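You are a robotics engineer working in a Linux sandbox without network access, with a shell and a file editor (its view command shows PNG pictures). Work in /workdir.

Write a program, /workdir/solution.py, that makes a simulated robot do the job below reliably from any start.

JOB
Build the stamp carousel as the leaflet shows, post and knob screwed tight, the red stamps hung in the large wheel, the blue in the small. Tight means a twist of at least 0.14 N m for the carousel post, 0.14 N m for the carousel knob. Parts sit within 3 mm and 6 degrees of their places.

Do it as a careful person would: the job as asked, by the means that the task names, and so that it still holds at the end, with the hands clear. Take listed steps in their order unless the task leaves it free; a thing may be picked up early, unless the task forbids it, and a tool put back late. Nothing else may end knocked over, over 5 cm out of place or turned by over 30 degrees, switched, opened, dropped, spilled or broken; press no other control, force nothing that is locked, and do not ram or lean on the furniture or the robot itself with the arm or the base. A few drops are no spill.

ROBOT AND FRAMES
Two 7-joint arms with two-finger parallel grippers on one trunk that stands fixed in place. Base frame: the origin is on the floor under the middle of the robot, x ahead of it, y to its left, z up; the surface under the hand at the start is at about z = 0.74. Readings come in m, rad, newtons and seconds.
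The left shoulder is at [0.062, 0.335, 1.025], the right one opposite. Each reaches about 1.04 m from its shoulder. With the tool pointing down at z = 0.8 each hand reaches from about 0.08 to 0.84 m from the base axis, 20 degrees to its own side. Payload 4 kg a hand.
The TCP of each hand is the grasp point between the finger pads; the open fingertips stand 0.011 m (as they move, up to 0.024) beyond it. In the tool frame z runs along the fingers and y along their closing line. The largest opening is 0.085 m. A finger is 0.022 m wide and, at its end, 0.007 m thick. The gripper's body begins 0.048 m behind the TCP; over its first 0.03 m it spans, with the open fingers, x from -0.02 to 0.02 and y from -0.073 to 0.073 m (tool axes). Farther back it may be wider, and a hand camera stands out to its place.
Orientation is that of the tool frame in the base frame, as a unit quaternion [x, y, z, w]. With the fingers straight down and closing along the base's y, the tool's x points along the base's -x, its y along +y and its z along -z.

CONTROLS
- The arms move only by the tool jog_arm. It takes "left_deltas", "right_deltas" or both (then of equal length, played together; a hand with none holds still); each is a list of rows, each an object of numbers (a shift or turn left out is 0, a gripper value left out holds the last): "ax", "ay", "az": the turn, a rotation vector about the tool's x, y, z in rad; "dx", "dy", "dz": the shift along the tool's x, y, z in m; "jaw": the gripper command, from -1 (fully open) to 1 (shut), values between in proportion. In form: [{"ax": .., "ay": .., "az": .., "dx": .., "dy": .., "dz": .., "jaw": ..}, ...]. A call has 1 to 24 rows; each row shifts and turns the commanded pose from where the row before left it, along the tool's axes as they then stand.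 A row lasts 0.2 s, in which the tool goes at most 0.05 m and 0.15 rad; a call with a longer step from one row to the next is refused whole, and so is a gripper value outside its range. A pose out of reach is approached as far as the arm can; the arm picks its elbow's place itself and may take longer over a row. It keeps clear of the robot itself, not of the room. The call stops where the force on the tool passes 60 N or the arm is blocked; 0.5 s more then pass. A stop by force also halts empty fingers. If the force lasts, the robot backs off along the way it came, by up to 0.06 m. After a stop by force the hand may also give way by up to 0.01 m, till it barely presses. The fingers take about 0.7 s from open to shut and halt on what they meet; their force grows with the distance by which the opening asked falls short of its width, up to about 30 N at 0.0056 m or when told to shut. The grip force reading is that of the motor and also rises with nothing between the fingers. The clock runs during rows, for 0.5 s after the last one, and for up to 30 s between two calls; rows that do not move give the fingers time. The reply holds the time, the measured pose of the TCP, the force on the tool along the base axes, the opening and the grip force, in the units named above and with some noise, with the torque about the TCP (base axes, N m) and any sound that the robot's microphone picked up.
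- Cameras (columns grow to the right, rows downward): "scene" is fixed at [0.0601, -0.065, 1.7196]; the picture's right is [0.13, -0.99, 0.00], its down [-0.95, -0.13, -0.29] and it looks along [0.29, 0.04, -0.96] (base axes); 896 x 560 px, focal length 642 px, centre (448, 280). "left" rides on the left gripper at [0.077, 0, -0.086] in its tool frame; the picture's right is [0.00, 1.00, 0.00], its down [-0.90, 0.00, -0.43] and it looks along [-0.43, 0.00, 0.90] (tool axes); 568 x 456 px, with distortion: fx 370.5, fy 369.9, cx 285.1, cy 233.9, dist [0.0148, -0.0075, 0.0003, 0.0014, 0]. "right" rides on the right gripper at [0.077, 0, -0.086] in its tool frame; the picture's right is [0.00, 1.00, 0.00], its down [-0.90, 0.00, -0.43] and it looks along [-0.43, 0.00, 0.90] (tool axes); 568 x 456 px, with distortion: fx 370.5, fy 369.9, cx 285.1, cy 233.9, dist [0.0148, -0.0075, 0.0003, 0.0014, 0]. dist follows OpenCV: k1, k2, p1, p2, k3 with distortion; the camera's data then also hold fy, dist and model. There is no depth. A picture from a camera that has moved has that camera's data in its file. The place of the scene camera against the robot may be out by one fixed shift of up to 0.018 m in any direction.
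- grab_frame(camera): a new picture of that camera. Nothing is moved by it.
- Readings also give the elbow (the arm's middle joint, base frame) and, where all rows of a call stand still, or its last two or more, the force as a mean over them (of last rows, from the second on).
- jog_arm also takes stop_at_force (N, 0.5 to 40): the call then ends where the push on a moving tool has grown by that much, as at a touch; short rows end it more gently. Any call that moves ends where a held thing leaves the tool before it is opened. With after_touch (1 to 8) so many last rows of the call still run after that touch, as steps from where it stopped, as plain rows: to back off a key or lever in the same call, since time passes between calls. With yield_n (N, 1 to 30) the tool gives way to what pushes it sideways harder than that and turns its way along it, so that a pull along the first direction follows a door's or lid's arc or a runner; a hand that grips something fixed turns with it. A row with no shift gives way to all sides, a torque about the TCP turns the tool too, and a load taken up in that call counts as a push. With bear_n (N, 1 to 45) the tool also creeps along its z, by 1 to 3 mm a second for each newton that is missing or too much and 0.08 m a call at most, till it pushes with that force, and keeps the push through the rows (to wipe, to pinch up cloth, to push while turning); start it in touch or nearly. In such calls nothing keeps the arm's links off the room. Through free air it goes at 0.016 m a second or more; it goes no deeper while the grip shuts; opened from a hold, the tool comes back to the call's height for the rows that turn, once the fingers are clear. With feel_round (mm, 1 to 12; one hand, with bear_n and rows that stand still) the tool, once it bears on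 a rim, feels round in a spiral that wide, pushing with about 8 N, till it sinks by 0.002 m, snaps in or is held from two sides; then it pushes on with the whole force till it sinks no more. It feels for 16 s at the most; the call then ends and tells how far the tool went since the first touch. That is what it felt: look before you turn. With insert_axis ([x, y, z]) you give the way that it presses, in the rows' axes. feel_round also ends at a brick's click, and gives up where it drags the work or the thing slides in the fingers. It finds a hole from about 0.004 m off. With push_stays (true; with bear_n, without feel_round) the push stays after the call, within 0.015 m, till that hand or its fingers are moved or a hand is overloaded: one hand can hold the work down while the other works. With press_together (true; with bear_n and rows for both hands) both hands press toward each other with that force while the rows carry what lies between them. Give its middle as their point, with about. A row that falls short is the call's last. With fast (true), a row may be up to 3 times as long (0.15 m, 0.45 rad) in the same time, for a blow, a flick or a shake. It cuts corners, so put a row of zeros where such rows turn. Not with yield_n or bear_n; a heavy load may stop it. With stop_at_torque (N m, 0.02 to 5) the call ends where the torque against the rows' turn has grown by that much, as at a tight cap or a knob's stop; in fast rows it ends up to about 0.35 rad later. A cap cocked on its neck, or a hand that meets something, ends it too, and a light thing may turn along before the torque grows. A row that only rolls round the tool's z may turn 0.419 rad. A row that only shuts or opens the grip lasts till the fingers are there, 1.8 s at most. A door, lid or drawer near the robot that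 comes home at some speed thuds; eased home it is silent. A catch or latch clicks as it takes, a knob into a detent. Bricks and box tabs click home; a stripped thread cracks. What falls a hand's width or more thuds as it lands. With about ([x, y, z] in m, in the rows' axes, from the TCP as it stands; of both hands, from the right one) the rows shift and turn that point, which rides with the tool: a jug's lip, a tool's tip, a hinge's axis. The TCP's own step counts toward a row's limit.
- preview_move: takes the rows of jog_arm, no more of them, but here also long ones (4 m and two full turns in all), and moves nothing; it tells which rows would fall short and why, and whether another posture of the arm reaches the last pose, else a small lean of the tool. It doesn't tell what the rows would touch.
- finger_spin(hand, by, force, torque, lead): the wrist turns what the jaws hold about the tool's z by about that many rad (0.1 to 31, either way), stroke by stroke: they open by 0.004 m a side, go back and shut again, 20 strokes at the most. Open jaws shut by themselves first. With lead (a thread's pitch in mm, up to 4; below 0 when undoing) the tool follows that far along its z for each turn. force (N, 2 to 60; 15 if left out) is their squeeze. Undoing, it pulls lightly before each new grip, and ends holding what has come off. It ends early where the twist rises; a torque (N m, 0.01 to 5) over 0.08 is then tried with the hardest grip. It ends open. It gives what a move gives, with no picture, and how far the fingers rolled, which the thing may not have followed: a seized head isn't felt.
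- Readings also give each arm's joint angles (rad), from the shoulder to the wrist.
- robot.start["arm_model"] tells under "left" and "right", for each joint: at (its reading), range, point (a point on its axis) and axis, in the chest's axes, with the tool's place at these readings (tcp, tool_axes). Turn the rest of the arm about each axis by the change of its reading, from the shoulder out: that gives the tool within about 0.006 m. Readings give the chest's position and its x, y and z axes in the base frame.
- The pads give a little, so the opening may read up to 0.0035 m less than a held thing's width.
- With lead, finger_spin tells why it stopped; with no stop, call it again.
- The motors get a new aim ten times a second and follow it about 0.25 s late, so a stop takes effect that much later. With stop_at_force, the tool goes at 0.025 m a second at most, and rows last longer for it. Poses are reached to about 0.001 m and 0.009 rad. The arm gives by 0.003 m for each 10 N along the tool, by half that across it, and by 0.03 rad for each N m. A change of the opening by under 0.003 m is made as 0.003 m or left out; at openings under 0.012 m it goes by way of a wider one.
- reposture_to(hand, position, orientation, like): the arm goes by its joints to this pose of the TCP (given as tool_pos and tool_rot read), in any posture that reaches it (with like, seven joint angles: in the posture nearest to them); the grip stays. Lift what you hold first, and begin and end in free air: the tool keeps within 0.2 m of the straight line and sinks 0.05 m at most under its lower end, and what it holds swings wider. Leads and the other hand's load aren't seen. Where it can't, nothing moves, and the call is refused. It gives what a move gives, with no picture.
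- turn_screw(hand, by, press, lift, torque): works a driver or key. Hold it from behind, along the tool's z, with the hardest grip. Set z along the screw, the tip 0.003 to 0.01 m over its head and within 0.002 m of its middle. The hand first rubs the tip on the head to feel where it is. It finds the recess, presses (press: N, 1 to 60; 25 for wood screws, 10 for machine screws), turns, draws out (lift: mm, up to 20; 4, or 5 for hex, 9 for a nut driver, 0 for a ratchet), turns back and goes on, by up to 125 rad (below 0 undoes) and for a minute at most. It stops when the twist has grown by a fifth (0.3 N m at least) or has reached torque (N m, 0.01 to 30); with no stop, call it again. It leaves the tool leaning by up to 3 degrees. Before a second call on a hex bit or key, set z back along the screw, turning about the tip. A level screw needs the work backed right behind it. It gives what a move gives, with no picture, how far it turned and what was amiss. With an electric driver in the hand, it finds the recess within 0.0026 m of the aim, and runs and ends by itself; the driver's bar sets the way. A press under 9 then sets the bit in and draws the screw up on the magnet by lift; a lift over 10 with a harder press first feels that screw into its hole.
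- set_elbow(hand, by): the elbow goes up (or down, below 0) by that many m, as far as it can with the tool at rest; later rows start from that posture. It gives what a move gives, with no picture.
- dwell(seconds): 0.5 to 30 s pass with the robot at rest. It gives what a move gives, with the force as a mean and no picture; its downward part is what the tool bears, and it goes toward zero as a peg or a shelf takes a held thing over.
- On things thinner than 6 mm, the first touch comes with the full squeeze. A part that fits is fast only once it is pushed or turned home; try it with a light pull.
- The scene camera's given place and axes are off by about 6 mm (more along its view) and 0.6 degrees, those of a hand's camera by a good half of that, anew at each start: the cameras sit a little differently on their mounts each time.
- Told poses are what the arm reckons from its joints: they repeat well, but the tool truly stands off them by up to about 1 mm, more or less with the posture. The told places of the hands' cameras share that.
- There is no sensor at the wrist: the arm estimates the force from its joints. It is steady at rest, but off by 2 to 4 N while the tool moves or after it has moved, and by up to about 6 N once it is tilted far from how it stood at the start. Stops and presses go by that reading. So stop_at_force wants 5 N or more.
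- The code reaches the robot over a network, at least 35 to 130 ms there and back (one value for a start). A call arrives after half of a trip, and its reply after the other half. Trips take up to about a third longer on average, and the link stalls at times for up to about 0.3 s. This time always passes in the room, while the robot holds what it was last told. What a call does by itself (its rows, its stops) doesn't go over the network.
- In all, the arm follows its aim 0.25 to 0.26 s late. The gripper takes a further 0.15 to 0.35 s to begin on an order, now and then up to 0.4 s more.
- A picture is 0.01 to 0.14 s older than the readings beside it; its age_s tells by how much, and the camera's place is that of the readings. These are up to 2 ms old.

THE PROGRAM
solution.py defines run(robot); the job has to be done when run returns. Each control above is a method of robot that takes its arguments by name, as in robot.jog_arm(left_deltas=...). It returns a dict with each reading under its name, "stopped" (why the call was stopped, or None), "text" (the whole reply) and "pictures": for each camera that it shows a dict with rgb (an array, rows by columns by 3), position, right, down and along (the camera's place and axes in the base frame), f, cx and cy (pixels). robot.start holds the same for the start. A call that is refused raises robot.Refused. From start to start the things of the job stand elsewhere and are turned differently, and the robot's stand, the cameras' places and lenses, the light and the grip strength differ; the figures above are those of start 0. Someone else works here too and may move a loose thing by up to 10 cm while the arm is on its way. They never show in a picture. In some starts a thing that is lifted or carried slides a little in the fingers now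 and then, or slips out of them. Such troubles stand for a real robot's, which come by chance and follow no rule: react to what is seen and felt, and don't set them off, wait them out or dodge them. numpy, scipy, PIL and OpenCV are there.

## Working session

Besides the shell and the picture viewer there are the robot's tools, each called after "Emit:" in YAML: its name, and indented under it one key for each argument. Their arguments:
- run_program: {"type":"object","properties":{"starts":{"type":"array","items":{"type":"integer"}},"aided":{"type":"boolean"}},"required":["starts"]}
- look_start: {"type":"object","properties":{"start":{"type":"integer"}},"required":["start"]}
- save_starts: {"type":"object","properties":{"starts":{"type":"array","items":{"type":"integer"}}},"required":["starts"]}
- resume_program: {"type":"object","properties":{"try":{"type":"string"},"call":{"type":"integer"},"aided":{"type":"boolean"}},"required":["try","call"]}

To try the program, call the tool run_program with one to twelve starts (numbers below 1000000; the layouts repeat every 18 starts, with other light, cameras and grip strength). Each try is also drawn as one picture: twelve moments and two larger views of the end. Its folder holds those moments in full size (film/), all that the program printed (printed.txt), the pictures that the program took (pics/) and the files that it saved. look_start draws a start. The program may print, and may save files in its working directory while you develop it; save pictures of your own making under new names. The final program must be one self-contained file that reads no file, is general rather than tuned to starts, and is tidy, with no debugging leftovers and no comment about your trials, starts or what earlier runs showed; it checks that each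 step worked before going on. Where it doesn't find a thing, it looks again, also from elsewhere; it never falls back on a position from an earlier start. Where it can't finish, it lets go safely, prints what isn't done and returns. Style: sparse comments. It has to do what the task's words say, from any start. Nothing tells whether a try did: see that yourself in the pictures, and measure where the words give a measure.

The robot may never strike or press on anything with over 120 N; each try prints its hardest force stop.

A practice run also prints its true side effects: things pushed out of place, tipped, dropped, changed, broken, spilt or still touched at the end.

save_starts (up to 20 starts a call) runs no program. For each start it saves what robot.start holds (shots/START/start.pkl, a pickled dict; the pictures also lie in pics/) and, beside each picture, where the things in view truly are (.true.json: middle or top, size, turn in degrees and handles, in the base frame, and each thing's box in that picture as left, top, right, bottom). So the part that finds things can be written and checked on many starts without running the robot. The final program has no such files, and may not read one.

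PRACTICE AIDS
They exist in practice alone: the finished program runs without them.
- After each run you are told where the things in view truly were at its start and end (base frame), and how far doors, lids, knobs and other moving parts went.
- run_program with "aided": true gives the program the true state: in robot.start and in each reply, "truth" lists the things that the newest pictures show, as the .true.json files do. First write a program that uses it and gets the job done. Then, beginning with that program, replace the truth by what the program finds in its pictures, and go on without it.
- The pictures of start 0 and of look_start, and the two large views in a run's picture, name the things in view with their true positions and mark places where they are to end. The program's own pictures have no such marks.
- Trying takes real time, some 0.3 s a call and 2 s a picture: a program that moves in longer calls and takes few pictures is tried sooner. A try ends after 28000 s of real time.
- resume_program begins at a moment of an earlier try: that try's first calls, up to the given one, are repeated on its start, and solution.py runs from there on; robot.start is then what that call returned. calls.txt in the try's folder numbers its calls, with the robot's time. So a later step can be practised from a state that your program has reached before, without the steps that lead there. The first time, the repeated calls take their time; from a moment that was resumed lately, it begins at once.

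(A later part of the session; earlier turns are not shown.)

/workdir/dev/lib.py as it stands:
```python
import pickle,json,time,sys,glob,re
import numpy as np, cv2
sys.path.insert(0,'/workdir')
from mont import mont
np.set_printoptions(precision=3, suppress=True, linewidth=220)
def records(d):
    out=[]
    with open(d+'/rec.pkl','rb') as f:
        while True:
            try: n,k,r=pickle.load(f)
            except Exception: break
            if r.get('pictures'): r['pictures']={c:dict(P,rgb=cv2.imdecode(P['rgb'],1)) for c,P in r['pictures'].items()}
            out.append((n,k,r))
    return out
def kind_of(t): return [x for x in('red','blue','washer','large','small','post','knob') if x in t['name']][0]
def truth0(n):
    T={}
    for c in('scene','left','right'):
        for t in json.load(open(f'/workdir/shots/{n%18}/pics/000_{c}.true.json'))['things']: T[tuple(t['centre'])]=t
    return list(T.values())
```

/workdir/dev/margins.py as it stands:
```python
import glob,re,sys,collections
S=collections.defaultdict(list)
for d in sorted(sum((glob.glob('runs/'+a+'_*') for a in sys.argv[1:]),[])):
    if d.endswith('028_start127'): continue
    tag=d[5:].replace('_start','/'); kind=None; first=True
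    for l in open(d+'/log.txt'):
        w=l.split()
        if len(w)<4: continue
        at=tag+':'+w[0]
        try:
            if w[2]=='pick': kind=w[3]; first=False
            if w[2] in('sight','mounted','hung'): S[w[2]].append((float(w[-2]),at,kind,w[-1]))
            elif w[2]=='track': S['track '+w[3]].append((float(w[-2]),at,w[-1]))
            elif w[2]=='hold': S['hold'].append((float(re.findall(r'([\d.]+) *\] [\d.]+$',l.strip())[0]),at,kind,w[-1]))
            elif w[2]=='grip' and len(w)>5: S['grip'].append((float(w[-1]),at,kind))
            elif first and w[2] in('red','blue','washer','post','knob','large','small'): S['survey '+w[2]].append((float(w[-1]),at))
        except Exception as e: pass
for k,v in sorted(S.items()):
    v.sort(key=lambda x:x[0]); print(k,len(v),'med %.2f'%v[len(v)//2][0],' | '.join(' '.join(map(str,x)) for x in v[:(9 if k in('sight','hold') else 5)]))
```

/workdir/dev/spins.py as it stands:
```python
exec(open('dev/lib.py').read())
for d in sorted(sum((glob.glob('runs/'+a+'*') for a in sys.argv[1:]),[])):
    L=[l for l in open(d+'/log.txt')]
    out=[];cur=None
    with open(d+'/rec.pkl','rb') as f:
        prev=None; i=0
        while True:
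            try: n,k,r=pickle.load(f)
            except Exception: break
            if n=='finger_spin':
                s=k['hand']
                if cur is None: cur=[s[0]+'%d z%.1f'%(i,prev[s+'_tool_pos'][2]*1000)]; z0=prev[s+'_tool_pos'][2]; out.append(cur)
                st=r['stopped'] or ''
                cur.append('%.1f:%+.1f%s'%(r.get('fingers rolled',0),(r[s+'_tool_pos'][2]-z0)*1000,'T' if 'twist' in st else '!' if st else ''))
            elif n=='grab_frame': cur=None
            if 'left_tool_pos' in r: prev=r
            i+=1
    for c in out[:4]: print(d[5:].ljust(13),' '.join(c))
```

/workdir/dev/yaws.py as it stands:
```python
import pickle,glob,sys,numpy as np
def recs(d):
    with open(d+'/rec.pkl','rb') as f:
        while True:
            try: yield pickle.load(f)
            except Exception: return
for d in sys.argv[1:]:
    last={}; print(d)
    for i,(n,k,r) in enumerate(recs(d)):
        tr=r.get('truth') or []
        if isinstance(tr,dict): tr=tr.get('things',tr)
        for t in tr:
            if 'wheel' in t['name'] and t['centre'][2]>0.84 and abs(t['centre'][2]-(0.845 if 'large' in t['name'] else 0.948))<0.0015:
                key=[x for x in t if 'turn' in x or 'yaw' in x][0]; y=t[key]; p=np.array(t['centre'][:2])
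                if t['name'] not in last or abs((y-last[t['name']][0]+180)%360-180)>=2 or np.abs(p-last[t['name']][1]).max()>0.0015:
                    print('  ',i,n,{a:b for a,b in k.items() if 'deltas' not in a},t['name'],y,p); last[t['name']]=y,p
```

Emit:
run_program:
  starts: [142,143,144,145,146,147,148,149,150,151,152,153]
  aided: true

```text
start 142: the program ran to its end; ended at 947 s after 433 calls; force stops 0; side effects: none; picture: runs/031_start142/film.png
truly, at the start (base frame, m): brass washer middle [0.538, -0.085, 0.759], turned -90.0 degrees; large wheel middle [0.571, 0.27, 0.76], turned -90.0 degrees; red knob stamp middle [0.352, 0.398, 0.771], turned -109.0 degrees; red knob stamp middle [0.421, 0.0, 0.78], turned -63.0 degrees; red knob stamp middle [0.371, -0.006, 0.78], turned -162.0 degrees; red knob stamp middle [0.449, 0.395, 0.771], turned -164.0 degrees; red knob stamp middle [0.397, 0.198, 0.78], turned -91.0 degrees; red knob stamp middle [0.637, 0.067, 0.78], turned 104.0 degrees; brass washer middle [0.478, -0.085, 0.759], turned -90.0 degrees; small wheel middle [0.583, -0.175, 0.76], turned -90.0 degrees; blue knob stamp middle [0.34, -0.151, 0.771], turned -66.0 degrees; blue knob stamp middle [0.387, -0.074, 0.78], turned 66.0 degrees; blue knob stamp middle [0.36, -0.216, 0.78], turned 150.0 degrees; blue knob stamp middle [0.468, -0.197, 0.78], turned 64.0 degrees; carousel post middle [0.613, -0.08, 0.806], turned 90.0 degrees; carousel knob middle [0.355, 0.06, 0.765], turned 87.0 degrees
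truly, at the end (base frame, m): large wheel middle [0.523, 0.06, 0.845], turned -94.0 degrees; red knob stamp middle [0.527, 0.119, 0.826], turned -82.0 degrees; red knob stamp middle [0.468, 0.032, 0.826], turned -38.0 degrees; red knob stamp middle [0.572, 0.027, 0.826], turned -90.0 degrees; red knob stamp middle [0.473, 0.092, 0.826], turned -155.0 degrees; red knob stamp middle [0.576, 0.086, 0.826], turned -166.0 degrees; small wheel middle [0.523, 0.06, 0.948], turned -91.0 degrees; blue knob stamp middle [0.561, 0.06, 0.929], turned -127.0 degrees; blue knob stamp middle [0.525, 0.098, 0.929], turned 66.0 degrees; blue knob stamp middle [0.523, 0.023, 0.929], turned 149.0 degrees; blue knob stamp middle [0.486, 0.061, 0.929], turned 62.0 degrees; carousel post middle [0.523, 0.06, 0.914], turned 87.0 degrees; carousel knob middle [0.523, 0.06, 0.977], turned 132.0 degrees; folded yellow t-shirt middle [0.513, -0.384, 0.771], turned -89.0 degrees; folded yellow t-shirt middle [0.523, -0.38, 0.75], turned -91.0 degrees
432 The carousel is built.
real 1721 cpu 60

start 143: the program ran to its end; ended at 973 s after 447 calls; force stops 0; side effects: none; picture: runs/031_start143/film.png
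truly, at the start (base frame, m): brass washer middle [0.588, -0.135, 0.759], turned -90.0 degrees; large wheel middle [0.621, 0.22, 0.76], turned -90.0 degrees; red knob stamp middle [0.582, 0.351, 0.771], turned 72.0 degrees; red knob stamp middle [0.667, 0.1, 0.78], turned -72.0 degrees; red knob stamp middle [0.426, 0.177, 0.78], turned 139.0 degrees; red knob stamp middle [0.469, 0.345, 0.771], turned -112.0 degrees; red knob stamp middle [0.676, 0.027, 0.78], turned 52.0 degrees; red knob stamp middle [0.427, -0.034, 0.78], turned 36.0 degrees; brass washer middle [0.528, -0.135, 0.759], turned -90.0 degrees; small wheel middle [0.633, -0.225, 0.76], turned -90.0 degrees; blue knob stamp middle [0.524, -0.267, 0.78], turned -33.0 degrees; blue knob stamp middle [0.451, -0.141, 0.78], turned -28.0 degrees; blue knob stamp middle [0.428, -0.094, 0.78], turned 126.0 degrees; blue knob stamp middle [0.482, -0.046, 0.78], turned 176.0 degrees; carousel post middle [0.663, -0.13, 0.806], turned 90.0 degrees; carousel knob middle [0.389, 0.085, 0.756], turned -160.0 degrees
truly, at the end (base frame, m): large wheel middle [0.573, 0.01, 0.845], turned -86.0 degrees; red knob stamp middle [0.569, 0.069, 0.826], turned 17.0 degrees; red knob stamp middle [0.626, -0.016, 0.826], turned -119.0 degrees; red knob stamp middle [0.519, 0.036, 0.826], turned -94.0 degrees; red knob stamp middle [0.623, 0.044, 0.826], turned -49.0 degrees; small wheel middle [0.573, 0.01, 0.948], turned -89.0 degrees; blue knob stamp middle [0.536, 0.01, 0.929], turned -47.0 degrees; blue knob stamp middle [0.573, -0.027, 0.929], turned 47.0 degrees; blue knob stamp middle [0.61, 0.01, 0.929], turned 81.0 degrees; blue knob stamp middle [0.573, 0.047, 0.929], turned 163.0 degrees; carousel knob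 middle [0.573, 0.01, 0.977], turned -131.0 degrees; folded yellow t-shirt middle [0.563, -0.434, 0.771], turned -89.0 degrees; folded yellow t-shirt middle [0.573, -0.43, 0.75], turned -91.0 degrees
446 The carousel is built.
real 1777 cpu 64

start 144: the program ran to its end; ended at 1069 s after 517 calls; force stops 0; side effects: none; picture: runs/031_start144/film.png
truly, at the start (base frame, m): brass washer middle [0.438, -0.185, 0.759], turned -90.0 degrees; large wheel middle [0.471, 0.17, 0.76], turned -90.0 degrees; red knob stamp middle [0.322, 0.313, 0.752], turned 22.0 degrees; red knob stamp middle [0.314, 0.008, 0.78], turned -167.0 degrees; red knob stamp middle [0.261, 0.113, 0.78], turned 114.0 degrees; red knob stamp middle [0.394, 0.294, 0.771], turned -115.0 degrees; red knob stamp middle [0.264, 0.197, 0.78], turned -103.0 degrees; red knob stamp middle [0.276, -0.061, 0.78], turned -23.0 degrees; brass washer middle [0.378, -0.185, 0.759], turned -90.0 degrees; small wheel middle [0.453, -0.285, 0.76], turned 1.0 degrees; blue knob stamp middle [0.602, -0.143, 0.751], turned 88.0 degrees; blue knob stamp middle [0.309, -0.218, 0.78], turned 13.0 degrees; blue knob stamp middle [0.287, -0.15, 0.78], turned -147.0 degrees; blue knob stamp middle [0.535, -0.056, 0.78], turned -12.0 degrees; carousel post middle [0.513, -0.18, 0.806], turned 90.0 degrees; carousel knob middle [0.521, 0.06, 0.765], turned 170.0 degrees
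truly, at the end (base frame, m): large wheel middle [0.422, -0.039, 0.845], turned -89.0 degrees; red knob stamp middle [0.371, -0.07, 0.826], turned 87.0 degrees; red knob stamp middle [0.37, -0.009, 0.826], turned -166.0 degrees; red knob stamp middle [0.474, -0.068, 0.826], turned 175.0 degrees; red knob stamp middle [0.421, 0.021, 0.826], turned -99.0 degrees; red knob stamp middle [0.473, -0.009, 0.826], turned -117.0 degrees; red knob stamp middle [0.424, -0.099, 0.826], turned -9.0 degrees; small wheel middle [0.423, -0.039, 0.948], turned 1.0 degrees; blue knob stamp middle [0.423, 0.0, 0.929], turned 117.0 degrees; blue knob stamp middle [0.424, -0.076, 0.929], turned -3.0 degrees; blue knob stamp middle [0.386, -0.039, 0.929], turned -163.0 degrees; blue knob stamp middle [0.46, -0.038, 0.929], turned 35.0 degrees; carousel post middle [0.423, -0.039, 0.914], turned 84.0 degrees; carousel knob middle [0.423, -0.039, 0.977], turned 166.0 degrees; folded yellow t-shirt middle [0.413, -0.485, 0.771], turned -89.0 degrees; folded yellow t-shirt middle [0.423, -0.48, 0.75], turned -91.0 degrees
516 The carousel is built.
real 1955 cpu 88

start 145: the program ran to its end; ended at 997 s after 458 calls; force stops 0; side effects: none; picture: runs/031_start145/film.png
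truly, at the start (base frame, m): brass washer middle [0.538, -0.185, 0.759], turned -90.0 degrees; large wheel middle [0.563, 0.197, 0.76], turned -2.0 degrees; red knob stamp middle [0.384, 0.289, 0.771], turned -95.0 degrees; red knob stamp middle [0.357, 0.024, 0.78], turned -161.0 degrees; red knob stamp middle [0.65, 0.04, 0.78], turned -165.0 degrees; red knob stamp middle [0.383, 0.213, 0.78], turned 80.0 degrees; red knob stamp middle [0.448, 0.165, 0.78], turned -90.0 degrees; red knob stamp middle [0.432, 0.082, 0.78], turned 120.0 degrees; brass washer middle [0.478, -0.185, 0.759], turned -90.0 degrees; small wheel middle [0.583, -0.275, 0.76], turned -90.0 degrees; blue knob stamp middle [0.62, -0.112, 0.78], turned -125.0 degrees; blue knob stamp middle [0.39, -0.104, 0.78], turned 63.0 degrees; blue knob stamp middle [0.503, -0.253, 0.78], turned -3.0 degrees; blue knob stamp middle [0.318, -0.175, 0.751], turned 91.0 degrees; carousel post middle [0.613, -0.18, 0.806], turned 90.0 degrees; carousel knob middle [0.458, -0.274, 0.765], turned 20.0 degrees
truly, at the end (base frame, m): large wheel middle [0.524, -0.04, 0.845], turned -32.0 degrees; red knob stamp middle [0.526, 0.019, 0.826], turned -67.0 degrees; red knob stamp middle [0.522, -0.1, 0.826], turned -149.0 degrees; red knob stamp middle [0.574, -0.071, 0.826], turned -137.0 degrees; red knob stamp middle [0.474, -0.009, 0.826], turned 138.0 degrees; red knob stamp middle [0.577, -0.012, 0.826], turned 44.0 degrees; blue knob stamp middle [0.562, -0.04, 0.929], turned 55.0 degrees; carousel post middle [0.524, -0.04, 0.914], turned 79.0 degrees; folded yellow t-shirt middle [0.513, -0.484, 0.771], turned -89.0 degrees; folded yellow t-shirt middle [0.523, -0.48, 0.75], turned -91.0 degrees
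457 The carousel is built.
real 1824 cpu 60

start 146: the program ran to its end; ended at 954 s after 443 calls; force stops 0; side effects: none; picture: runs/031_start146/film.png
truly, at the start (base frame, m): brass washer middle [0.538, -0.235, 0.759], turned -90.0 degrees; large wheel middle [0.571, 0.12, 0.76], turned -90.0 degrees; red knob stamp middle [0.365, 0.195, 0.78], turned 85.0 degrees; red knob stamp middle [0.539, -0.19, 0.78], turned -158.0 degrees; red knob stamp middle [0.61, -0.045, 0.78], turned 104.0 degrees; red knob stamp middle [0.366, 0.246, 0.771], turned -30.0 degrees; red knob stamp middle [0.394, 0.098, 0.78], turned -22.0 degrees; red knob stamp middle [0.388, -0.015, 0.78], turned -167.0 degrees; brass washer middle [0.478, -0.235, 0.759], turned -90.0 degrees; small wheel middle [0.582, -0.341, 0.76], turned -177.0 degrees; blue knob stamp middle [0.394, -0.25, 0.78], turned -60.0 degrees; blue knob stamp middle [0.44, -0.367, 0.78], turned -145.0 degrees; blue knob stamp middle [0.667, -0.173, 0.771], turned 80.0 degrees; blue knob stamp middle [0.492, -0.338, 0.78], turned 74.0 degrees; carousel post middle [0.613, -0.23, 0.806], turned 90.0 degrees; carousel knob middle [0.456, 0.048, 0.765], turned -153.0 degrees
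truly, at the end (base frame, m): large wheel middle [0.523, -0.09, 0.845], turned -94.0 degrees; red knob stamp middle [0.528, -0.031, 0.826], turned 81.0 degrees; red knob stamp middle [0.517, -0.149, 0.826], turned -117.0 degrees; red knob stamp middle [0.468, -0.115, 0.826], turned 101.0 degrees; red knob stamp middle [0.474, -0.056, 0.826], turned -35.0 degrees; red knob stamp middle [0.577, -0.065, 0.826], turned -86.0 degrees; red knob stamp middle [0.571, -0.124, 0.826], turned -67.0 degrees; small wheel middle [0.523, -0.09, 0.948], turned 180.0 degrees; blue knob stamp middle [0.524, -0.053, 0.929], turned -121.0 degrees; blue knob stamp middle [0.523, -0.127, 0.929], turned -146.0 degrees; blue knob stamp middle [0.56, -0.09, 0.929], turned -51.0 degrees; blue knob stamp middle [0.486, -0.09, 0.929], turned 58.0 degrees; carousel post middle [0.523, -0.09, 0.914], turned 91.0 degrees; carousel knob middle [0.523, -0.09, 0.977], turned -153.0 degrees; folded yellow t-shirt middle [0.513, -0.534, 0.771], turned -89.0 degrees; folded yellow t-shirt middle [0.523, -0.53, 0.75], turned -91.0 degrees
442 The carousel is built.
real 1739 cpu 65

start 147: the program ran to its end; ended at 1034 s after 469 calls; force stops 0; side effects: none; picture: runs/031_start147/film.png
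truly, at the start (base frame, m): brass washer middle [0.538, -0.085, 0.759], turned -90.0 degrees; large wheel middle [0.571, 0.27, 0.76], turned -90.0 degrees; red knob stamp middle [0.468, 0.299, 0.78], turned 97.0 degrees; red knob stamp middle [0.379, 0.229, 0.78], turned 145.0 degrees; red knob stamp middle [0.428, -0.013, 0.78], turned -155.0 degrees; red knob stamp middle [0.475, 0.393, 0.771], turned -170.0 degrees; red knob stamp middle [0.532, -0.031, 0.78], turned -127.0 degrees; red knob stamp middle [0.63, -0.013, 0.78], turned -158.0 degrees; brass washer middle [0.478, -0.085, 0.759], turned -90.0 degrees; small wheel middle [0.501, -0.195, 0.76], turned 4.0 degrees; blue knob stamp middle [0.395, 0.112, 0.78], turned -171.0 degrees; blue knob stamp middle [0.394, -0.077, 0.78], turned -46.0 degrees; blue knob stamp middle [0.358, -0.009, 0.78], turned 177.0 degrees; blue knob stamp middle [0.338, -0.23, 0.771], turned 39.0 degrees; carousel post middle [0.613, -0.08, 0.806], turned 90.0 degrees; carousel knob middle [0.636, 0.055, 0.765], turned -36.0 degrees
truly, at the end (base frame, m): large wheel middle [0.523, 0.059, 0.845], turned -91.0 degrees; red knob stamp middle [0.473, 0.089, 0.826], turned 111.0 degrees; red knob stamp middle [0.575, 0.087, 0.826], turned 115.0 degrees; red knob stamp middle [0.47, 0.03, 0.826], turned -143.0 degrees; red knob stamp middle [0.524, 0.118, 0.826], turned -171.0 degrees; red knob stamp middle [0.522, -0.001, 0.826], turned -68.0 degrees; red knob stamp middle [0.575, 0.028, 0.826], turned -114.0 degrees; small wheel middle [0.523, 0.059, 0.948], turned 0.0 degrees; blue knob stamp middle [0.524, 0.097, 0.929], turned 173.0 degrees; blue knob stamp middle [0.561, 0.06, 0.929], turned -136.0 degrees; blue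 knob stamp middle [0.486, 0.06, 0.929], turned -124.0 degrees; blue knob stamp middle [0.523, 0.022, 0.929], turned 25.0 degrees; carousel post middle [0.523, 0.059, 0.914], turned 86.0 degrees; carousel knob middle [0.523, 0.059, 0.977], turned 38.0 degrees; folded yellow t-shirt middle [0.513, -0.385, 0.771], turned -89.0 degrees; folded yellow t-shirt middle [0.523, -0.381, 0.75], turned -91.0 degrees
299 Trouble: the small wheel is not where it was.
468 The carousel is built.
real 1850 cpu 66

start 148: the program ran to its end; ended at 1101 s after 550 calls; force stops 0; side effects: none; picture: runs/031_start148/film.png
truly, at the start (base frame, m): brass washer middle [0.438, -0.085, 0.759], turned -90.0 degrees; large wheel middle [0.471, 0.27, 0.76], turned -90.0 degrees; red knob stamp middle [0.339, 0.4, 0.771], turned 138.0 degrees; red knob stamp middle [0.54, 0.077, 0.78], turned 55.0 degrees; red knob stamp middle [0.286, 0.046, 0.78], turned 48.0 degrees; red knob stamp middle [0.285, 0.4, 0.771], turned -12.0 degrees; red knob stamp middle [0.514, 0.154, 0.78], turned -160.0 degrees; red knob stamp middle [0.287, 0.149, 0.78], turned -47.0 degrees; brass washer middle [0.378, -0.085, 0.759], turned -90.0 degrees; small wheel middle [0.442, -0.191, 0.76], turned 5.0 degrees; blue knob stamp middle [0.299, -0.229, 0.78], turned -149.0 degrees; blue knob stamp middle [0.239, -0.135, 0.771], turned -88.0 degrees; blue knob stamp middle [0.312, -0.09, 0.78], turned 101.0 degrees; blue knob stamp middle [0.32, -0.028, 0.78], turned -91.0 degrees; carousel post middle [0.513, -0.08, 0.806], turned 90.0 degrees; carousel knob middle [0.428, -0.038, 0.765], turned -117.0 degrees
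truly, at the end (base frame, m): large wheel middle [0.423, 0.059, 0.845], turned -91.0 degrees; red knob stamp middle [0.423, -0.001, 0.826], turned 31.0 degrees; red knob stamp middle [0.475, 0.028, 0.826], turned 62.0 degrees; red knob stamp middle [0.373, 0.09, 0.826], turned 84.0 degrees; red knob stamp middle [0.372, 0.03, 0.826], turned 11.0 degrees; small wheel middle [0.423, 0.059, 0.948], turned 0.0 degrees; blue knob stamp middle [0.424, 0.022, 0.929], turned -148.0 degrees; blue knob stamp middle [0.386, 0.059, 0.929], turned -120.0 degrees; blue knob stamp middle [0.461, 0.058, 0.929], turned 37.0 degrees; blue knob stamp middle [0.424, 0.096, 0.929], turned -103.0 degrees; carousel post middle [0.423, 0.06, 0.914], turned 93.0 degrees; carousel knob middle [0.423, 0.06, 0.977], turned -98.0 degrees; folded yellow t-shirt middle [0.413, -0.385, 0.771], turned -89.0 degrees; folded yellow t-shirt middle [0.423, -0.381, 0.75], turned -91.0 degrees
98 Trouble: the large wheel slipped out of the fingers.
549 The carousel is built.
real 2038 cpu 79

start 149: the program ran to its end; ended at 1108 s after 498 calls; force stops 0; side effects: none; picture: runs/031_start149/film.png
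truly, at the start (base frame, m): brass washer middle [0.488, -0.035, 0.759], turned -90.0 degrees; large wheel middle [0.513, 0.276, 0.76], turned -174.0 degrees; red knob stamp middle [0.41, 0.446, 0.771], turned 23.0 degrees; red knob stamp middle [0.338, 0.315, 0.78], turned -90.0 degrees; red knob stamp middle [0.393, 0.279, 0.78], turned 44.0 degrees; red knob stamp middle [0.346, 0.407, 0.78], turned -153.0 degrees; red knob stamp middle [0.32, 0.082, 0.78], turned 94.0 degrees; red knob stamp middle [0.638, 0.128, 0.752], turned -86.0 degrees; brass washer middle [0.428, -0.035, 0.759], turned -90.0 degrees; small wheel middle [0.533, -0.125, 0.76], turned -90.0 degrees; blue knob stamp middle [0.3, -0.203, 0.771], turned -4.0 degrees; blue knob stamp middle [0.313, -0.035, 0.78], turned -76.0 degrees; blue knob stamp middle [0.386, 0.048, 0.78], turned -21.0 degrees; blue knob stamp middle [0.307, -0.139, 0.78], turned -11.0 degrees; carousel post middle [0.563, -0.03, 0.806], turned 90.0 degrees; carousel knob middle [0.381, -0.03, 0.765], turned 98.0 degrees
truly, at the end (base frame, m): large wheel middle [0.473, 0.111, 0.845], turned 148.0 degrees; red knob stamp middle [0.422, 0.143, 0.826], turned 21.0 degrees; red knob stamp middle [0.42, 0.083, 0.826], turned -32.0 degrees; red knob stamp middle [0.525, 0.139, 0.826], turned -77.0 degrees; red knob stamp middle [0.474, 0.17, 0.826], turned -141.0 degrees; red knob stamp middle [0.47, 0.052, 0.826], turned -70.0 degrees; small wheel middle [0.473, 0.11, 0.948], turned -92.0 degrees; blue knob stamp middle [0.472, 0.072, 0.929], turned -7.0 degrees; blue knob stamp middle [0.436, 0.111, 0.929], turned -2.0 degrees; blue knob stamp middle [0.473, 0.147, 0.929], turned -23.0 degrees; blue knob stamp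 middle [0.511, 0.109, 0.929], turned -59.0 degrees; carousel post middle [0.473, 0.111, 0.914], turned 76.0 degrees; carousel knob middle [0.473, 0.111, 0.977], turned 97.0 degrees; folded yellow t-shirt middle [0.463, -0.335, 0.771], turned -89.0 degrees; folded yellow t-shirt middle [0.473, -0.33, 0.75], turned -91.0 degrees
497 The carousel is built.
real 2055 cpu 99

start 150: the program ran to its end; ended at 964 s after 449 calls; force stops 0; side effects: none; picture: runs/031_start150/film.png
truly, at the start (base frame, m): brass washer middle [0.488, -0.035, 0.759], turned -90.0 degrees; large wheel middle [0.542, 0.27, 0.76], turned -92.0 degrees; red knob stamp middle [0.315, 0.438, 0.771], turned -26.0 degrees; red knob stamp middle [0.344, 0.251, 0.78], turned -150.0 degrees; red knob stamp middle [0.558, 0.138, 0.78], turned -170.0 degrees; red knob stamp middle [0.503, 0.451, 0.771], turned 155.0 degrees; red knob stamp middle [0.398, 0.315, 0.78], turned -90.0 degrees; red knob stamp middle [0.41, 0.016, 0.78], turned -134.0 degrees; brass washer middle [0.428, -0.035, 0.759], turned -90.0 degrees; small wheel middle [0.533, -0.125, 0.76], turned -90.0 degrees; blue knob stamp middle [0.32, 0.151, 0.78], turned 32.0 degrees; blue knob stamp middle [0.381, -0.161, 0.78], turned 3.0 degrees; blue knob stamp middle [0.446, -0.127, 0.78], turned 117.0 degrees; blue knob stamp middle [0.338, -0.102, 0.78], turned -136.0 degrees; carousel post middle [0.563, -0.03, 0.806], turned 90.0 degrees; carousel knob middle [0.288, 0.095, 0.756], turned -46.0 degrees
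truly, at the end (base frame, m): large wheel middle [0.473, 0.11, 0.845], turned -95.0 degrees; red knob stamp middle [0.478, 0.169, 0.826], turned -31.0 degrees; red knob stamp middle [0.467, 0.05, 0.826], turned 70.0 degrees; red knob stamp middle [0.418, 0.084, 0.826], turned -100.0 degrees; red knob stamp middle [0.424, 0.144, 0.826], turned 150.0 degrees; small wheel middle [0.474, 0.11, 0.948], turned -88.0 degrees; blue knob stamp middle [0.472, 0.147, 0.929], turned 17.0 degrees; blue knob stamp middle [0.475, 0.073, 0.929], turned 19.0 degrees; blue knob stamp middle [0.512, 0.11, 0.929], turned 103.0 degrees; blue knob stamp middle [0.437, 0.109, 0.929], turned -46.0 degrees; carousel post middle [0.473, 0.11, 0.914], turned 78.0 degrees; carousel knob middle [0.473, 0.11, 0.977], turned -42.0 degrees; folded yellow t-shirt middle [0.463, -0.335, 0.771], turned -89.0 degrees; folded yellow t-shirt middle [0.473, -0.33, 0.75], turned -91.0 degrees
448 The carousel is built.
real 1729 cpu 63

start 151: the program ran to its end; ended at 1045 s after 495 calls; force stops 0; side effects: none; picture: runs/031_start151/film.png
truly, at the start (base frame, m): brass washer middle [0.488, -0.035, 0.759], turned -90.0 degrees; large wheel middle [0.521, 0.32, 0.76], turned -90.0 degrees; red knob stamp middle [0.405, 0.352, 0.78], turned -116.0 degrees; red knob stamp middle [0.377, 0.265, 0.78], turned -17.0 degrees; red knob stamp middle [0.505, 0.027, 0.78], turned -90.0 degrees; red knob stamp middle [0.341, 0.443, 0.771], turned -134.0 degrees; red knob stamp middle [0.35, 0.133, 0.78], turned 12.0 degrees; red knob stamp middle [0.316, 0.223, 0.78], turned 160.0 degrees; brass washer middle [0.428, -0.035, 0.759], turned -90.0 degrees; small wheel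 middle [0.533, -0.125, 0.76], turned -90.0 degrees; blue knob stamp middle [0.368, 0.053, 0.78], turned 135.0 degrees; blue knob stamp middle [0.312, 0.055, 0.78], turned 93.0 degrees; blue knob stamp middle [0.335, -0.04, 0.78], turned 128.0 degrees; blue knob stamp middle [0.403, -0.155, 0.78], turned -90.0 degrees; carousel post middle [0.563, -0.03, 0.806], turned 90.0 degrees; carousel knob middle [0.305, -0.177, 0.765], turned -12.0 degrees
truly, at the end (base frame, m): large wheel middle [0.473, 0.111, 0.845], turned -91.0 degrees; red knob stamp middle [0.421, 0.141, 0.826], turned -57.0 degrees; red knob stamp middle [0.524, 0.14, 0.826], turned -46.0 degrees; red knob stamp middle [0.42, 0.081, 0.826], turned -47.0 degrees; red knob stamp middle [0.473, 0.17, 0.826], turned -120.0 degrees; small wheel middle [0.473, 0.111, 0.948], turned -90.0 degrees; blue knob stamp middle [0.472, 0.148, 0.929], turned 104.0 degrees; blue knob stamp middle [0.435, 0.11, 0.929], turned 124.0 degrees; blue knob stamp middle [0.472, 0.073, 0.929], turned -145.0 degrees; blue knob stamp middle [0.51, 0.111, 0.929], turned -161.0 degrees; carousel post middle [0.473, 0.111, 0.914], turned 166.0 degrees; carousel knob middle [0.473, 0.111, 0.977], turned 65.0 degrees; folded yellow t-shirt middle [0.463, -0.335, 0.771], turned -89.0 degrees; folded yellow t-shirt middle [0.473, -0.33, 0.75], turned -91.0 degrees
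235 Trouble: things have moved.
409 Trouble: the blue stamp slipped out of the fingers.
494 The carousel is built.
real 1968 cpu 69

start 152: the program ran to its end; ended at 928 s after 425 calls; force stops 0; side effects: none; picture: runs/031_start152/film.png
truly, at the start (base frame, m): brass washer middle [0.488, -0.235, 0.759], turned -90.0 degrees; large wheel middle [0.521, 0.12, 0.76], turned -90.0 degrees; red knob stamp middle [0.368, 0.245, 0.771], turned 20.0 degrees; red knob stamp middle [0.385, 0.097, 0.78], turned 110.0 degrees; red knob stamp middle [0.324, -0.124, 0.78], turned -129.0 degrees; red knob stamp middle [0.418, 0.189, 0.78], turned 8.0 degrees; red knob stamp middle [0.349, -0.009, 0.78], turned 4.0 degrees; red knob stamp middle [0.598, -0.006, 0.78], turned -176.0 degrees; brass washer middle [0.428, -0.235, 0.759], turned -90.0 degrees; small wheel middle [0.538, -0.346, 0.76], turned -89.0 degrees; blue knob stamp middle [0.317, -0.2, 0.78], turned 39.0 degrees; blue knob stamp middle [0.427, -0.371, 0.78], turned -123.0 degrees; blue knob stamp middle [0.499, -0.182, 0.78], turned 149.0 degrees; blue knob stamp middle [0.351, -0.31, 0.78], turned 15.0 degrees; carousel post middle [0.563, -0.23, 0.806], turned 90.0 degrees; carousel knob middle [0.552, -0.001, 0.765], turned 173.0 degrees
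truly, at the end (base frame, m): large wheel middle [0.473, -0.09, 0.845], turned -90.0 degrees; red knob stamp middle [0.472, -0.031, 0.826], turned 52.0 degrees; red knob stamp middle [0.523, -0.06, 0.826], turned 48.0 degrees; red knob stamp middle [0.473, -0.149, 0.826], turned -114.0 degrees; red knob stamp middle [0.421, -0.06, 0.826], turned 70.0 degrees; red knob stamp middle [0.422, -0.12, 0.826], turned -25.0 degrees; red knob stamp middle [0.525, -0.12, 0.826], turned -70.0 degrees; small wheel middle [0.473, -0.09, 0.948], turned -88.0 degrees; blue knob stamp middle [0.51, -0.088, 0.929], turned -89.0 degrees; blue knob stamp middle [0.475, -0.127, 0.929], turned -122.0 degrees; blue knob stamp middle [0.471, -0.053, 0.929], turned 92.0 degrees; blue knob stamp middle [0.436, -0.092, 0.929], turned 3.0 degrees; carousel post middle [0.473, -0.09, 0.914], turned 91.0 degrees; carousel knob middle [0.473, -0.09, 0.977], turned -169.0 degrees; folded yellow t-shirt middle [0.463, -0.535, 0.771], turned -89.0 degrees; folded yellow t-shirt middle [0.473, -0.53, 0.75], turned -91.0 degrees
424 The carousel is built.
real 1695 cpu 61

start 153: the program ran to its end; ended at 1105 s after 509 calls; force stops 0; side effects: none; picture: runs/031_start153/film.png
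truly, at the start (base frame, m): brass washer middle [0.488, -0.135, 0.759], turned -90.0 degrees; large wheel middle [0.521, 0.22, 0.76], turned -90.0 degrees; red knob stamp middle [0.404, 0.366, 0.752], turned -158.0 degrees; red knob stamp middle [0.338, 0.215, 0.78], turned -90.0 degrees; red knob stamp middle [0.578, 0.107, 0.78], turned 145.0 degrees; red knob stamp middle [0.315, 0.351, 0.771], turned 153.0 degrees; red knob stamp middle [0.313, 0.074, 0.78], turned 151.0 degrees; red knob stamp middle [0.642, -0.026, 0.766], turned 21.0 degrees; brass washer middle [0.428, -0.135, 0.759], turned -90.0 degrees; small wheel middle [0.544, -0.215, 0.76], turned 178.0 degrees; blue knob stamp middle [0.442, -0.176, 0.78], turned -171.0 degrees; blue knob stamp middle [0.46, -0.089, 0.78], turned 112.0 degrees; blue knob stamp middle [0.351, -0.032, 0.78], turned -79.0 degrees; blue knob stamp middle [0.311, -0.073, 0.78], turned 93.0 degrees; carousel post middle [0.563, -0.13, 0.806], turned 90.0 degrees; carousel knob middle [0.355, 0.127, 0.765], turned 122.0 degrees
truly, at the end (base frame, m): large wheel middle [0.473, 0.01, 0.845], turned -89.0 degrees; red knob stamp middle [0.421, 0.038, 0.826], turned 133.0 degrees; red knob stamp middle [0.422, -0.022, 0.826], turned -30.0 degrees; red knob stamp middle [0.524, 0.04, 0.826], turned 86.0 degrees; red knob stamp middle [0.471, 0.069, 0.826], turned 169.0 degrees; red knob stamp middle [0.526, -0.019, 0.826], turned -149.0 degrees; red knob stamp middle [0.474, -0.049, 0.826], turned 118.0 degrees; small wheel middle [0.473, 0.01, 0.948], turned 180.0 degrees; blue knob stamp middle [0.473, -0.028, 0.929], turned -170.0 degrees; blue knob stamp middle [0.436, 0.01, 0.929], turned 113.0 degrees; blue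 knob stamp middle [0.474, 0.047, 0.929], turned -51.0 degrees; blue knob stamp middle [0.511, 0.01, 0.929], turned 4.0 degrees; carousel knob middle [0.473, 0.01, 0.977], turned 175.0 degrees; folded yellow t-shirt middle [0.463, -0.435, 0.771], turned -89.0 degrees; folded yellow t-shirt middle [0.473, -0.43, 0.75], turned -91.0 degrees
508 The carousel is built.
real 1928 cpu 74
```

```bash
cd /workdir && python dev/margins.py 031 2>&1 | tail -30 | cut -c1-220; python dev/spins.py 031 | awk '{print $1,$2,$3,$(NF-2),$(NF-1),$NF}'; grep -h ' hang ' runs/031_start142/log.txt runs/031_start150/log.txt | cut -c1-160; python dev/yaws.py runs/031_start142 runs/031_start150 runs/031_start146 runs/031_start143 | cut -c1-120
```

```text
grip 223 med 0.79 0.41 031/148:307 red | 0.44 031/153:115 red | 0.45 031/143:220 red | 0.5 031/148:201 red | 0.59 031/143:130 red
hold 453 med 0.80 0.51 031/148:309 red 0.55 | 0.52 031/145:61 blue 0.49 | 0.56 031/153:117 red 0.56 | 0.6 031/146:324 blue 0.52 | 0.62 031/146:328 blue 0.54 | 0.62 031/150:148 red 0.52 | 0.63 031/143:225 red 0.51 | 0.63 
hung 120 med 0.75 0.68 031/153:450 blue 0.59 | 0.7 031/144:442 blue 0.6 | 0.71 031/147:175 red 0.57 | 0.71 031/150:193 red 0.58 | 0.72 031/142:191 red 0.57
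mounted 72 med 0.74 0.56 031/145:91 washer 0.8 | 0.57 031/151:80 washer 0.8 | 0.58 031/149:141 washer 0.82 | 0.59 031/152:79 washer 0.81 | 0.6 031/144:166 washer 0.79
sight 478 med 0.83 0.11 031/147:299 small 0.43 | 0.56 031/150:234 post 0.79 | 0.56 031/151:235 post 0.78 | 0.57 031/151:248 post 0.78 | 0.59 031/144:303 post 0.81 | 0.59 031/144:347 washer 1.0 | 0.6 031/142:214 post 0.78
survey blue 48 med 0.84 0.72 031/149:42 | 0.75 031/142:40 | 0.76 031/148:40 | 0.77 031/142:40 | 0.77 031/145:41
survey knob 12 med 0.81 0.73 031/144:42 | 0.74 031/150:40 | 0.75 031/147:40 | 0.75 031/151:40 | 0.79 031/143:40
survey large 12 med 0.90 0.87 031/148:40 | 0.89 031/144:42 | 0.89 031/151:40 | 0.89 031/153:40 | 0.9 031/143:40
survey post 12 med 0.67 0.61 031/149:42 | 0.64 031/143:40 | 0.64 031/144:42 | 0.66 031/147:40 | 0.67 031/146:41
survey red 72 med 0.82 0.71 031/146:41 | 0.73 031/142:40 | 0.73 031/143:40 | 0.73 031/144:42 | 0.73 031/148:40
survey small 12 med 0.91 0.87 031/144:42 | 0.88 031/149:42 | 0.9 031/142:40 | 0.9 031/151:40 | 0.9 031/152:40
survey washer 24 med 0.82 0.74 031/143:40 | 0.74 031/143:40 | 0.75 031/144:42 | 0.76 031/144:42 | 0.76 031/151:40
track base 26 med 0.84 0.61 031/149:128 0.95 | 0.64 031/149:145 0.94 | 0.65 031/144:170 0.95 | 0.66 031/144:154 0.95 | 0.71 031/146:102 0.94
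track large 172 med 0.80 0.49 031/151:197 0.03 | 0.58 031/151:174 0.4 | 0.63 031/142:151 0.4 | 0.67 031/143:207 0.38 | 0.67 031/144:242 0.46
track post 25 med 0.68 0.61 031/142:271 0.36 | 0.61 031/143:294 0.37 | 0.62 031/149:340 0.37 | 0.62 031/151:318 0.35 | 0.63 031/147:294 0.37
track small 121 med 0.79 0.59 031/143:384 0.36 | 0.64 031/151:431 0.41 | 0.65 031/145:394 0.4 | 0.67 031/150:385 0.41 | 0.69 031/151:373 0.5
031_start142 r228 z935.8 3.0:-4.8 1.6:-6.2T 0.0:-4.9T
031_start142 l391 z1008.8 3.0:-9.1 0.6:-5.8T 0.0:-7.5T
031_start143 r249 z933.3 3.0:-3.8 2.0:-5.0T 0.3:-2.6T
031_start143 l405 z1007.9 3.0:-7.0 0.4:-7.0T 0.0:-6.5T
031_start144 r323 z935.3 3.0:-6.1 1.6:-4.2T 0.0:-4.3T
031_start144 r478 z1008.7 3.0:-8.3 2.4:-8.7T 0.0:-7.5T
031_start145 r263 z934.8 3.0:-4.2 2.0:-4.7T 0.3:-5.2T
031_start145 r419 z1009.1 3.0:-7.7 2.4:-7.9T 0.0:-7.0T
031_start146 r250 z933.6 3.0:-3.9 2.0:-5.6T 0.0:-2.9T
031_start146 r404 z1008.8 3.0:-8.3 2.4:-8.4T 0.0:-6.8T
031_start147 r250 z935.2 3.0:-5.4 1.6:-5.9T 0.0:-5.0T
031_start147 l427 z1008.9 3.0:-7.9 0.5:-7.7T 0.0:-7.4T
031_start148 r353 z935.4 3.0:-5.5 1.6:-6.3T 0.0:-5.4T
031_start148 r511 z1009.7 3.0:-8.6 2.4:-8.4T 0.0:-8.3T
031_start149 r297 z933.4 3.0:-2.7 1.6:-3.0T 0.0:-3.4T
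031_start149 l456 z1009.4 3.0:-9.0 0.6:-9.2T 0.0:-7.9T
031_start150 r249 z935.5 3.0:-6.0 2.0:-5.7T 0.2:-5.6T
031_start150 r410 z1008.9 3.0:-8.2 2.4:-8.2T 0.0:-7.7T
031_start151 l267 z935.2 3.0:-4.0 0.0:-7.6T 0.3:-4.7T
031_start151 l453 z1010.2 3.0:-9.2 0.4:-9.2T 0.0:-9.1T
031_start152 r230 z934.7 3.0:-3.4 2.0:-3.2T 0.2:-4.6T
031_start152 r386 z1009.2 3.0:-8.9 2.4:-7.0T 0.0:-8.0T
031_start153 r314 z934.5 3.0:-5.1 1.6:-4.8T 0.0:-4.5T
031_start153 l467 z1009.2 3.0:-8.6 0.5:-8.7T 0.0:-7.4T
 117  173 hang red 1 left [ 0.525  0.12   0.866  1.561 -0.001] off [-0.062 -0.881  0.599] [0.9, -1.3, -0.1]
 135  200 hang red 2 left [0.473 0.09  0.866 2.591 0.005] off [-0.003 -0.926  1.105] [0.7, -1.0, 0.4]
 153  226 hang red 0 left [0.573 0.085 0.866 0.47  0.   ] off [ 2.531 -0.766  2.415] [3.4, 0.8, 1.4]
 170  250 hang red 3 left [ 0.468  0.033  0.867  3.563 -0.002] off [-0.225 -0.783  1.595] [0.0, -1.6, 1.2]
 188  277 hang red 4 left [ 0.52   0.001  0.866  4.656 -0.001] off [ 0.828 -1.425  1.809] [0.0, -0.3, 0.4]
 208  312 hang red 5 right [ 0.573  0.026  0.866 -0.572 -0.002] off [-0.574  0.331  0.803] [-1.5, -1.4, -1.2]
 311  579 hang blue 3 right [ 0.524  0.022  0.969 -1.572  0.001] off [-0.057 -0.338  0.102] [-0.2, -0.3, 0.3]
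 329  606 hang blue 2 right [ 0.487  0.06   0.969 -3.143  0.002] off [-1.017  0.234  0.606] [-0.6, -0.4, 0.7]
 348  641 hang blue 1 left [ 0.524  0.097  0.971  1.564 -0.   ] off [ 1.654  0.616 -0.3  ] [0.5, -0.9, 0.5]
 366  668 hang blue 0 left [ 0.562  0.059  0.97  -0.033  0.003] off [ 0.623  0.488 -0.799] [0.5, -0.5, 0.8]
 136  195 hang red 1 left [ 0.473  0.171  0.865  1.567 -0.006] off [ 0.193 -0.146 -0.597] [0.3, -0.5, 0.9]
 154  222 hang red 2 left [ 0.421  0.141  0.864  2.599 -0.007] off [ 0.098  0.449 -0.899] [0.1, 0.0, 0.8]
 172  250 hang red 3 left [ 0.421  0.081  0.866  3.629 -0.002] off [-1.203  0.183  0.701] [0.6, 0.1, 0.5]
 190  275 hang red 0 left [ 0.526  0.136  0.866  0.468 -0.001] off [1.59  0.21  2.098] [3.2, 1.9, 1.6]
 208  304 hang red 4 left [0.468 0.049 0.866 4.623 0.004] off [-1.099 -0.082  1.199] [0.6, -0.5, 0.6]
 228  338 hang red 5 right [ 0.522  0.076  0.865 -0.607  0.   ] off [ 1.02  -0.341  0.4  ] [0.3, 0.9, 1.7]
 331  612 hang blue 1 left [0.474 0.148 0.971 1.571 0.001] off [-0.673  0.221  1.201] [-0.1, -0.3, 1.0]
 349  637 hang blue 2 left [0.436 0.11  0.969 3.148 0.001] off [ 0.167 -0.605 -0.199] [-1.4, 0.6, 1.7]
 368  665 hang blue 3 right [ 0.474  0.073  0.969 -1.533 -0.001] off [ 0.277 -0.102  0.201] [-0.6, 0.4, 0.6]
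 387  698 hang blue 0 left [0.512 0.111 0.971 0.491 0.001] off [ 1.008 -0.748  0.894] [1.0, 0.2, 1.0]
runs/031_start142
   99 jog_arm {'stop_at_force': 8} large wheel -90.0 [0.523 0.06 ]
   152 jog_arm {'stop_at_force': 8} large wheel -93.0 [0.523 0.06 ]
   153 jog_arm {'stop_at_force': 8} large wheel -95.0 [0.523 0.06 ]
   188 jog_arm {'stop_at_force': 8} large wheel -93.0 [0.523 0.06 ]
   293 jog_arm {'stop_at_force': 8} small wheel -90.0 [0.523 0.06 ]
runs/031_start150
   118 jog_arm {'stop_at_force': 8} large wheel -90.0 [0.473 0.111]
   171 jog_arm {'stop_at_force': 8} large wheel -92.0 [0.473 0.11 ]
   190 jog_arm {'stop_at_force': 8} large wheel -94.0 [0.473 0.11 ]
   311 jog_arm {'stop_at_force': 8} small wheel -90.0 [0.473 0.11 ]
   349 jog_arm {'stop_at_force': 8} small wheel -88.0 [0.473 0.11 ]
runs/031_start146
   118 jog_arm {'stop_at_force': 8} large wheel -90.0 [ 0.523 -0.09 ]
   188 jog_arm {'stop_at_force': 8} large wheel -93.0 [ 0.523 -0.09 ]
   312 jog_arm {'stop_at_force': 8} small wheel 180.0 [ 0.523 -0.09 ]
runs/031_start143
   120 jog_arm {'stop_at_force': 8} large wheel -89.0 [0.573 0.01 ]
   173 jog_arm {'stop_at_force': 8} large wheel -87.0 [0.573 0.01 ]
   313 jog_arm {'stop_at_force': 8} small wheel -90.0 [0.573 0.01 ]
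```

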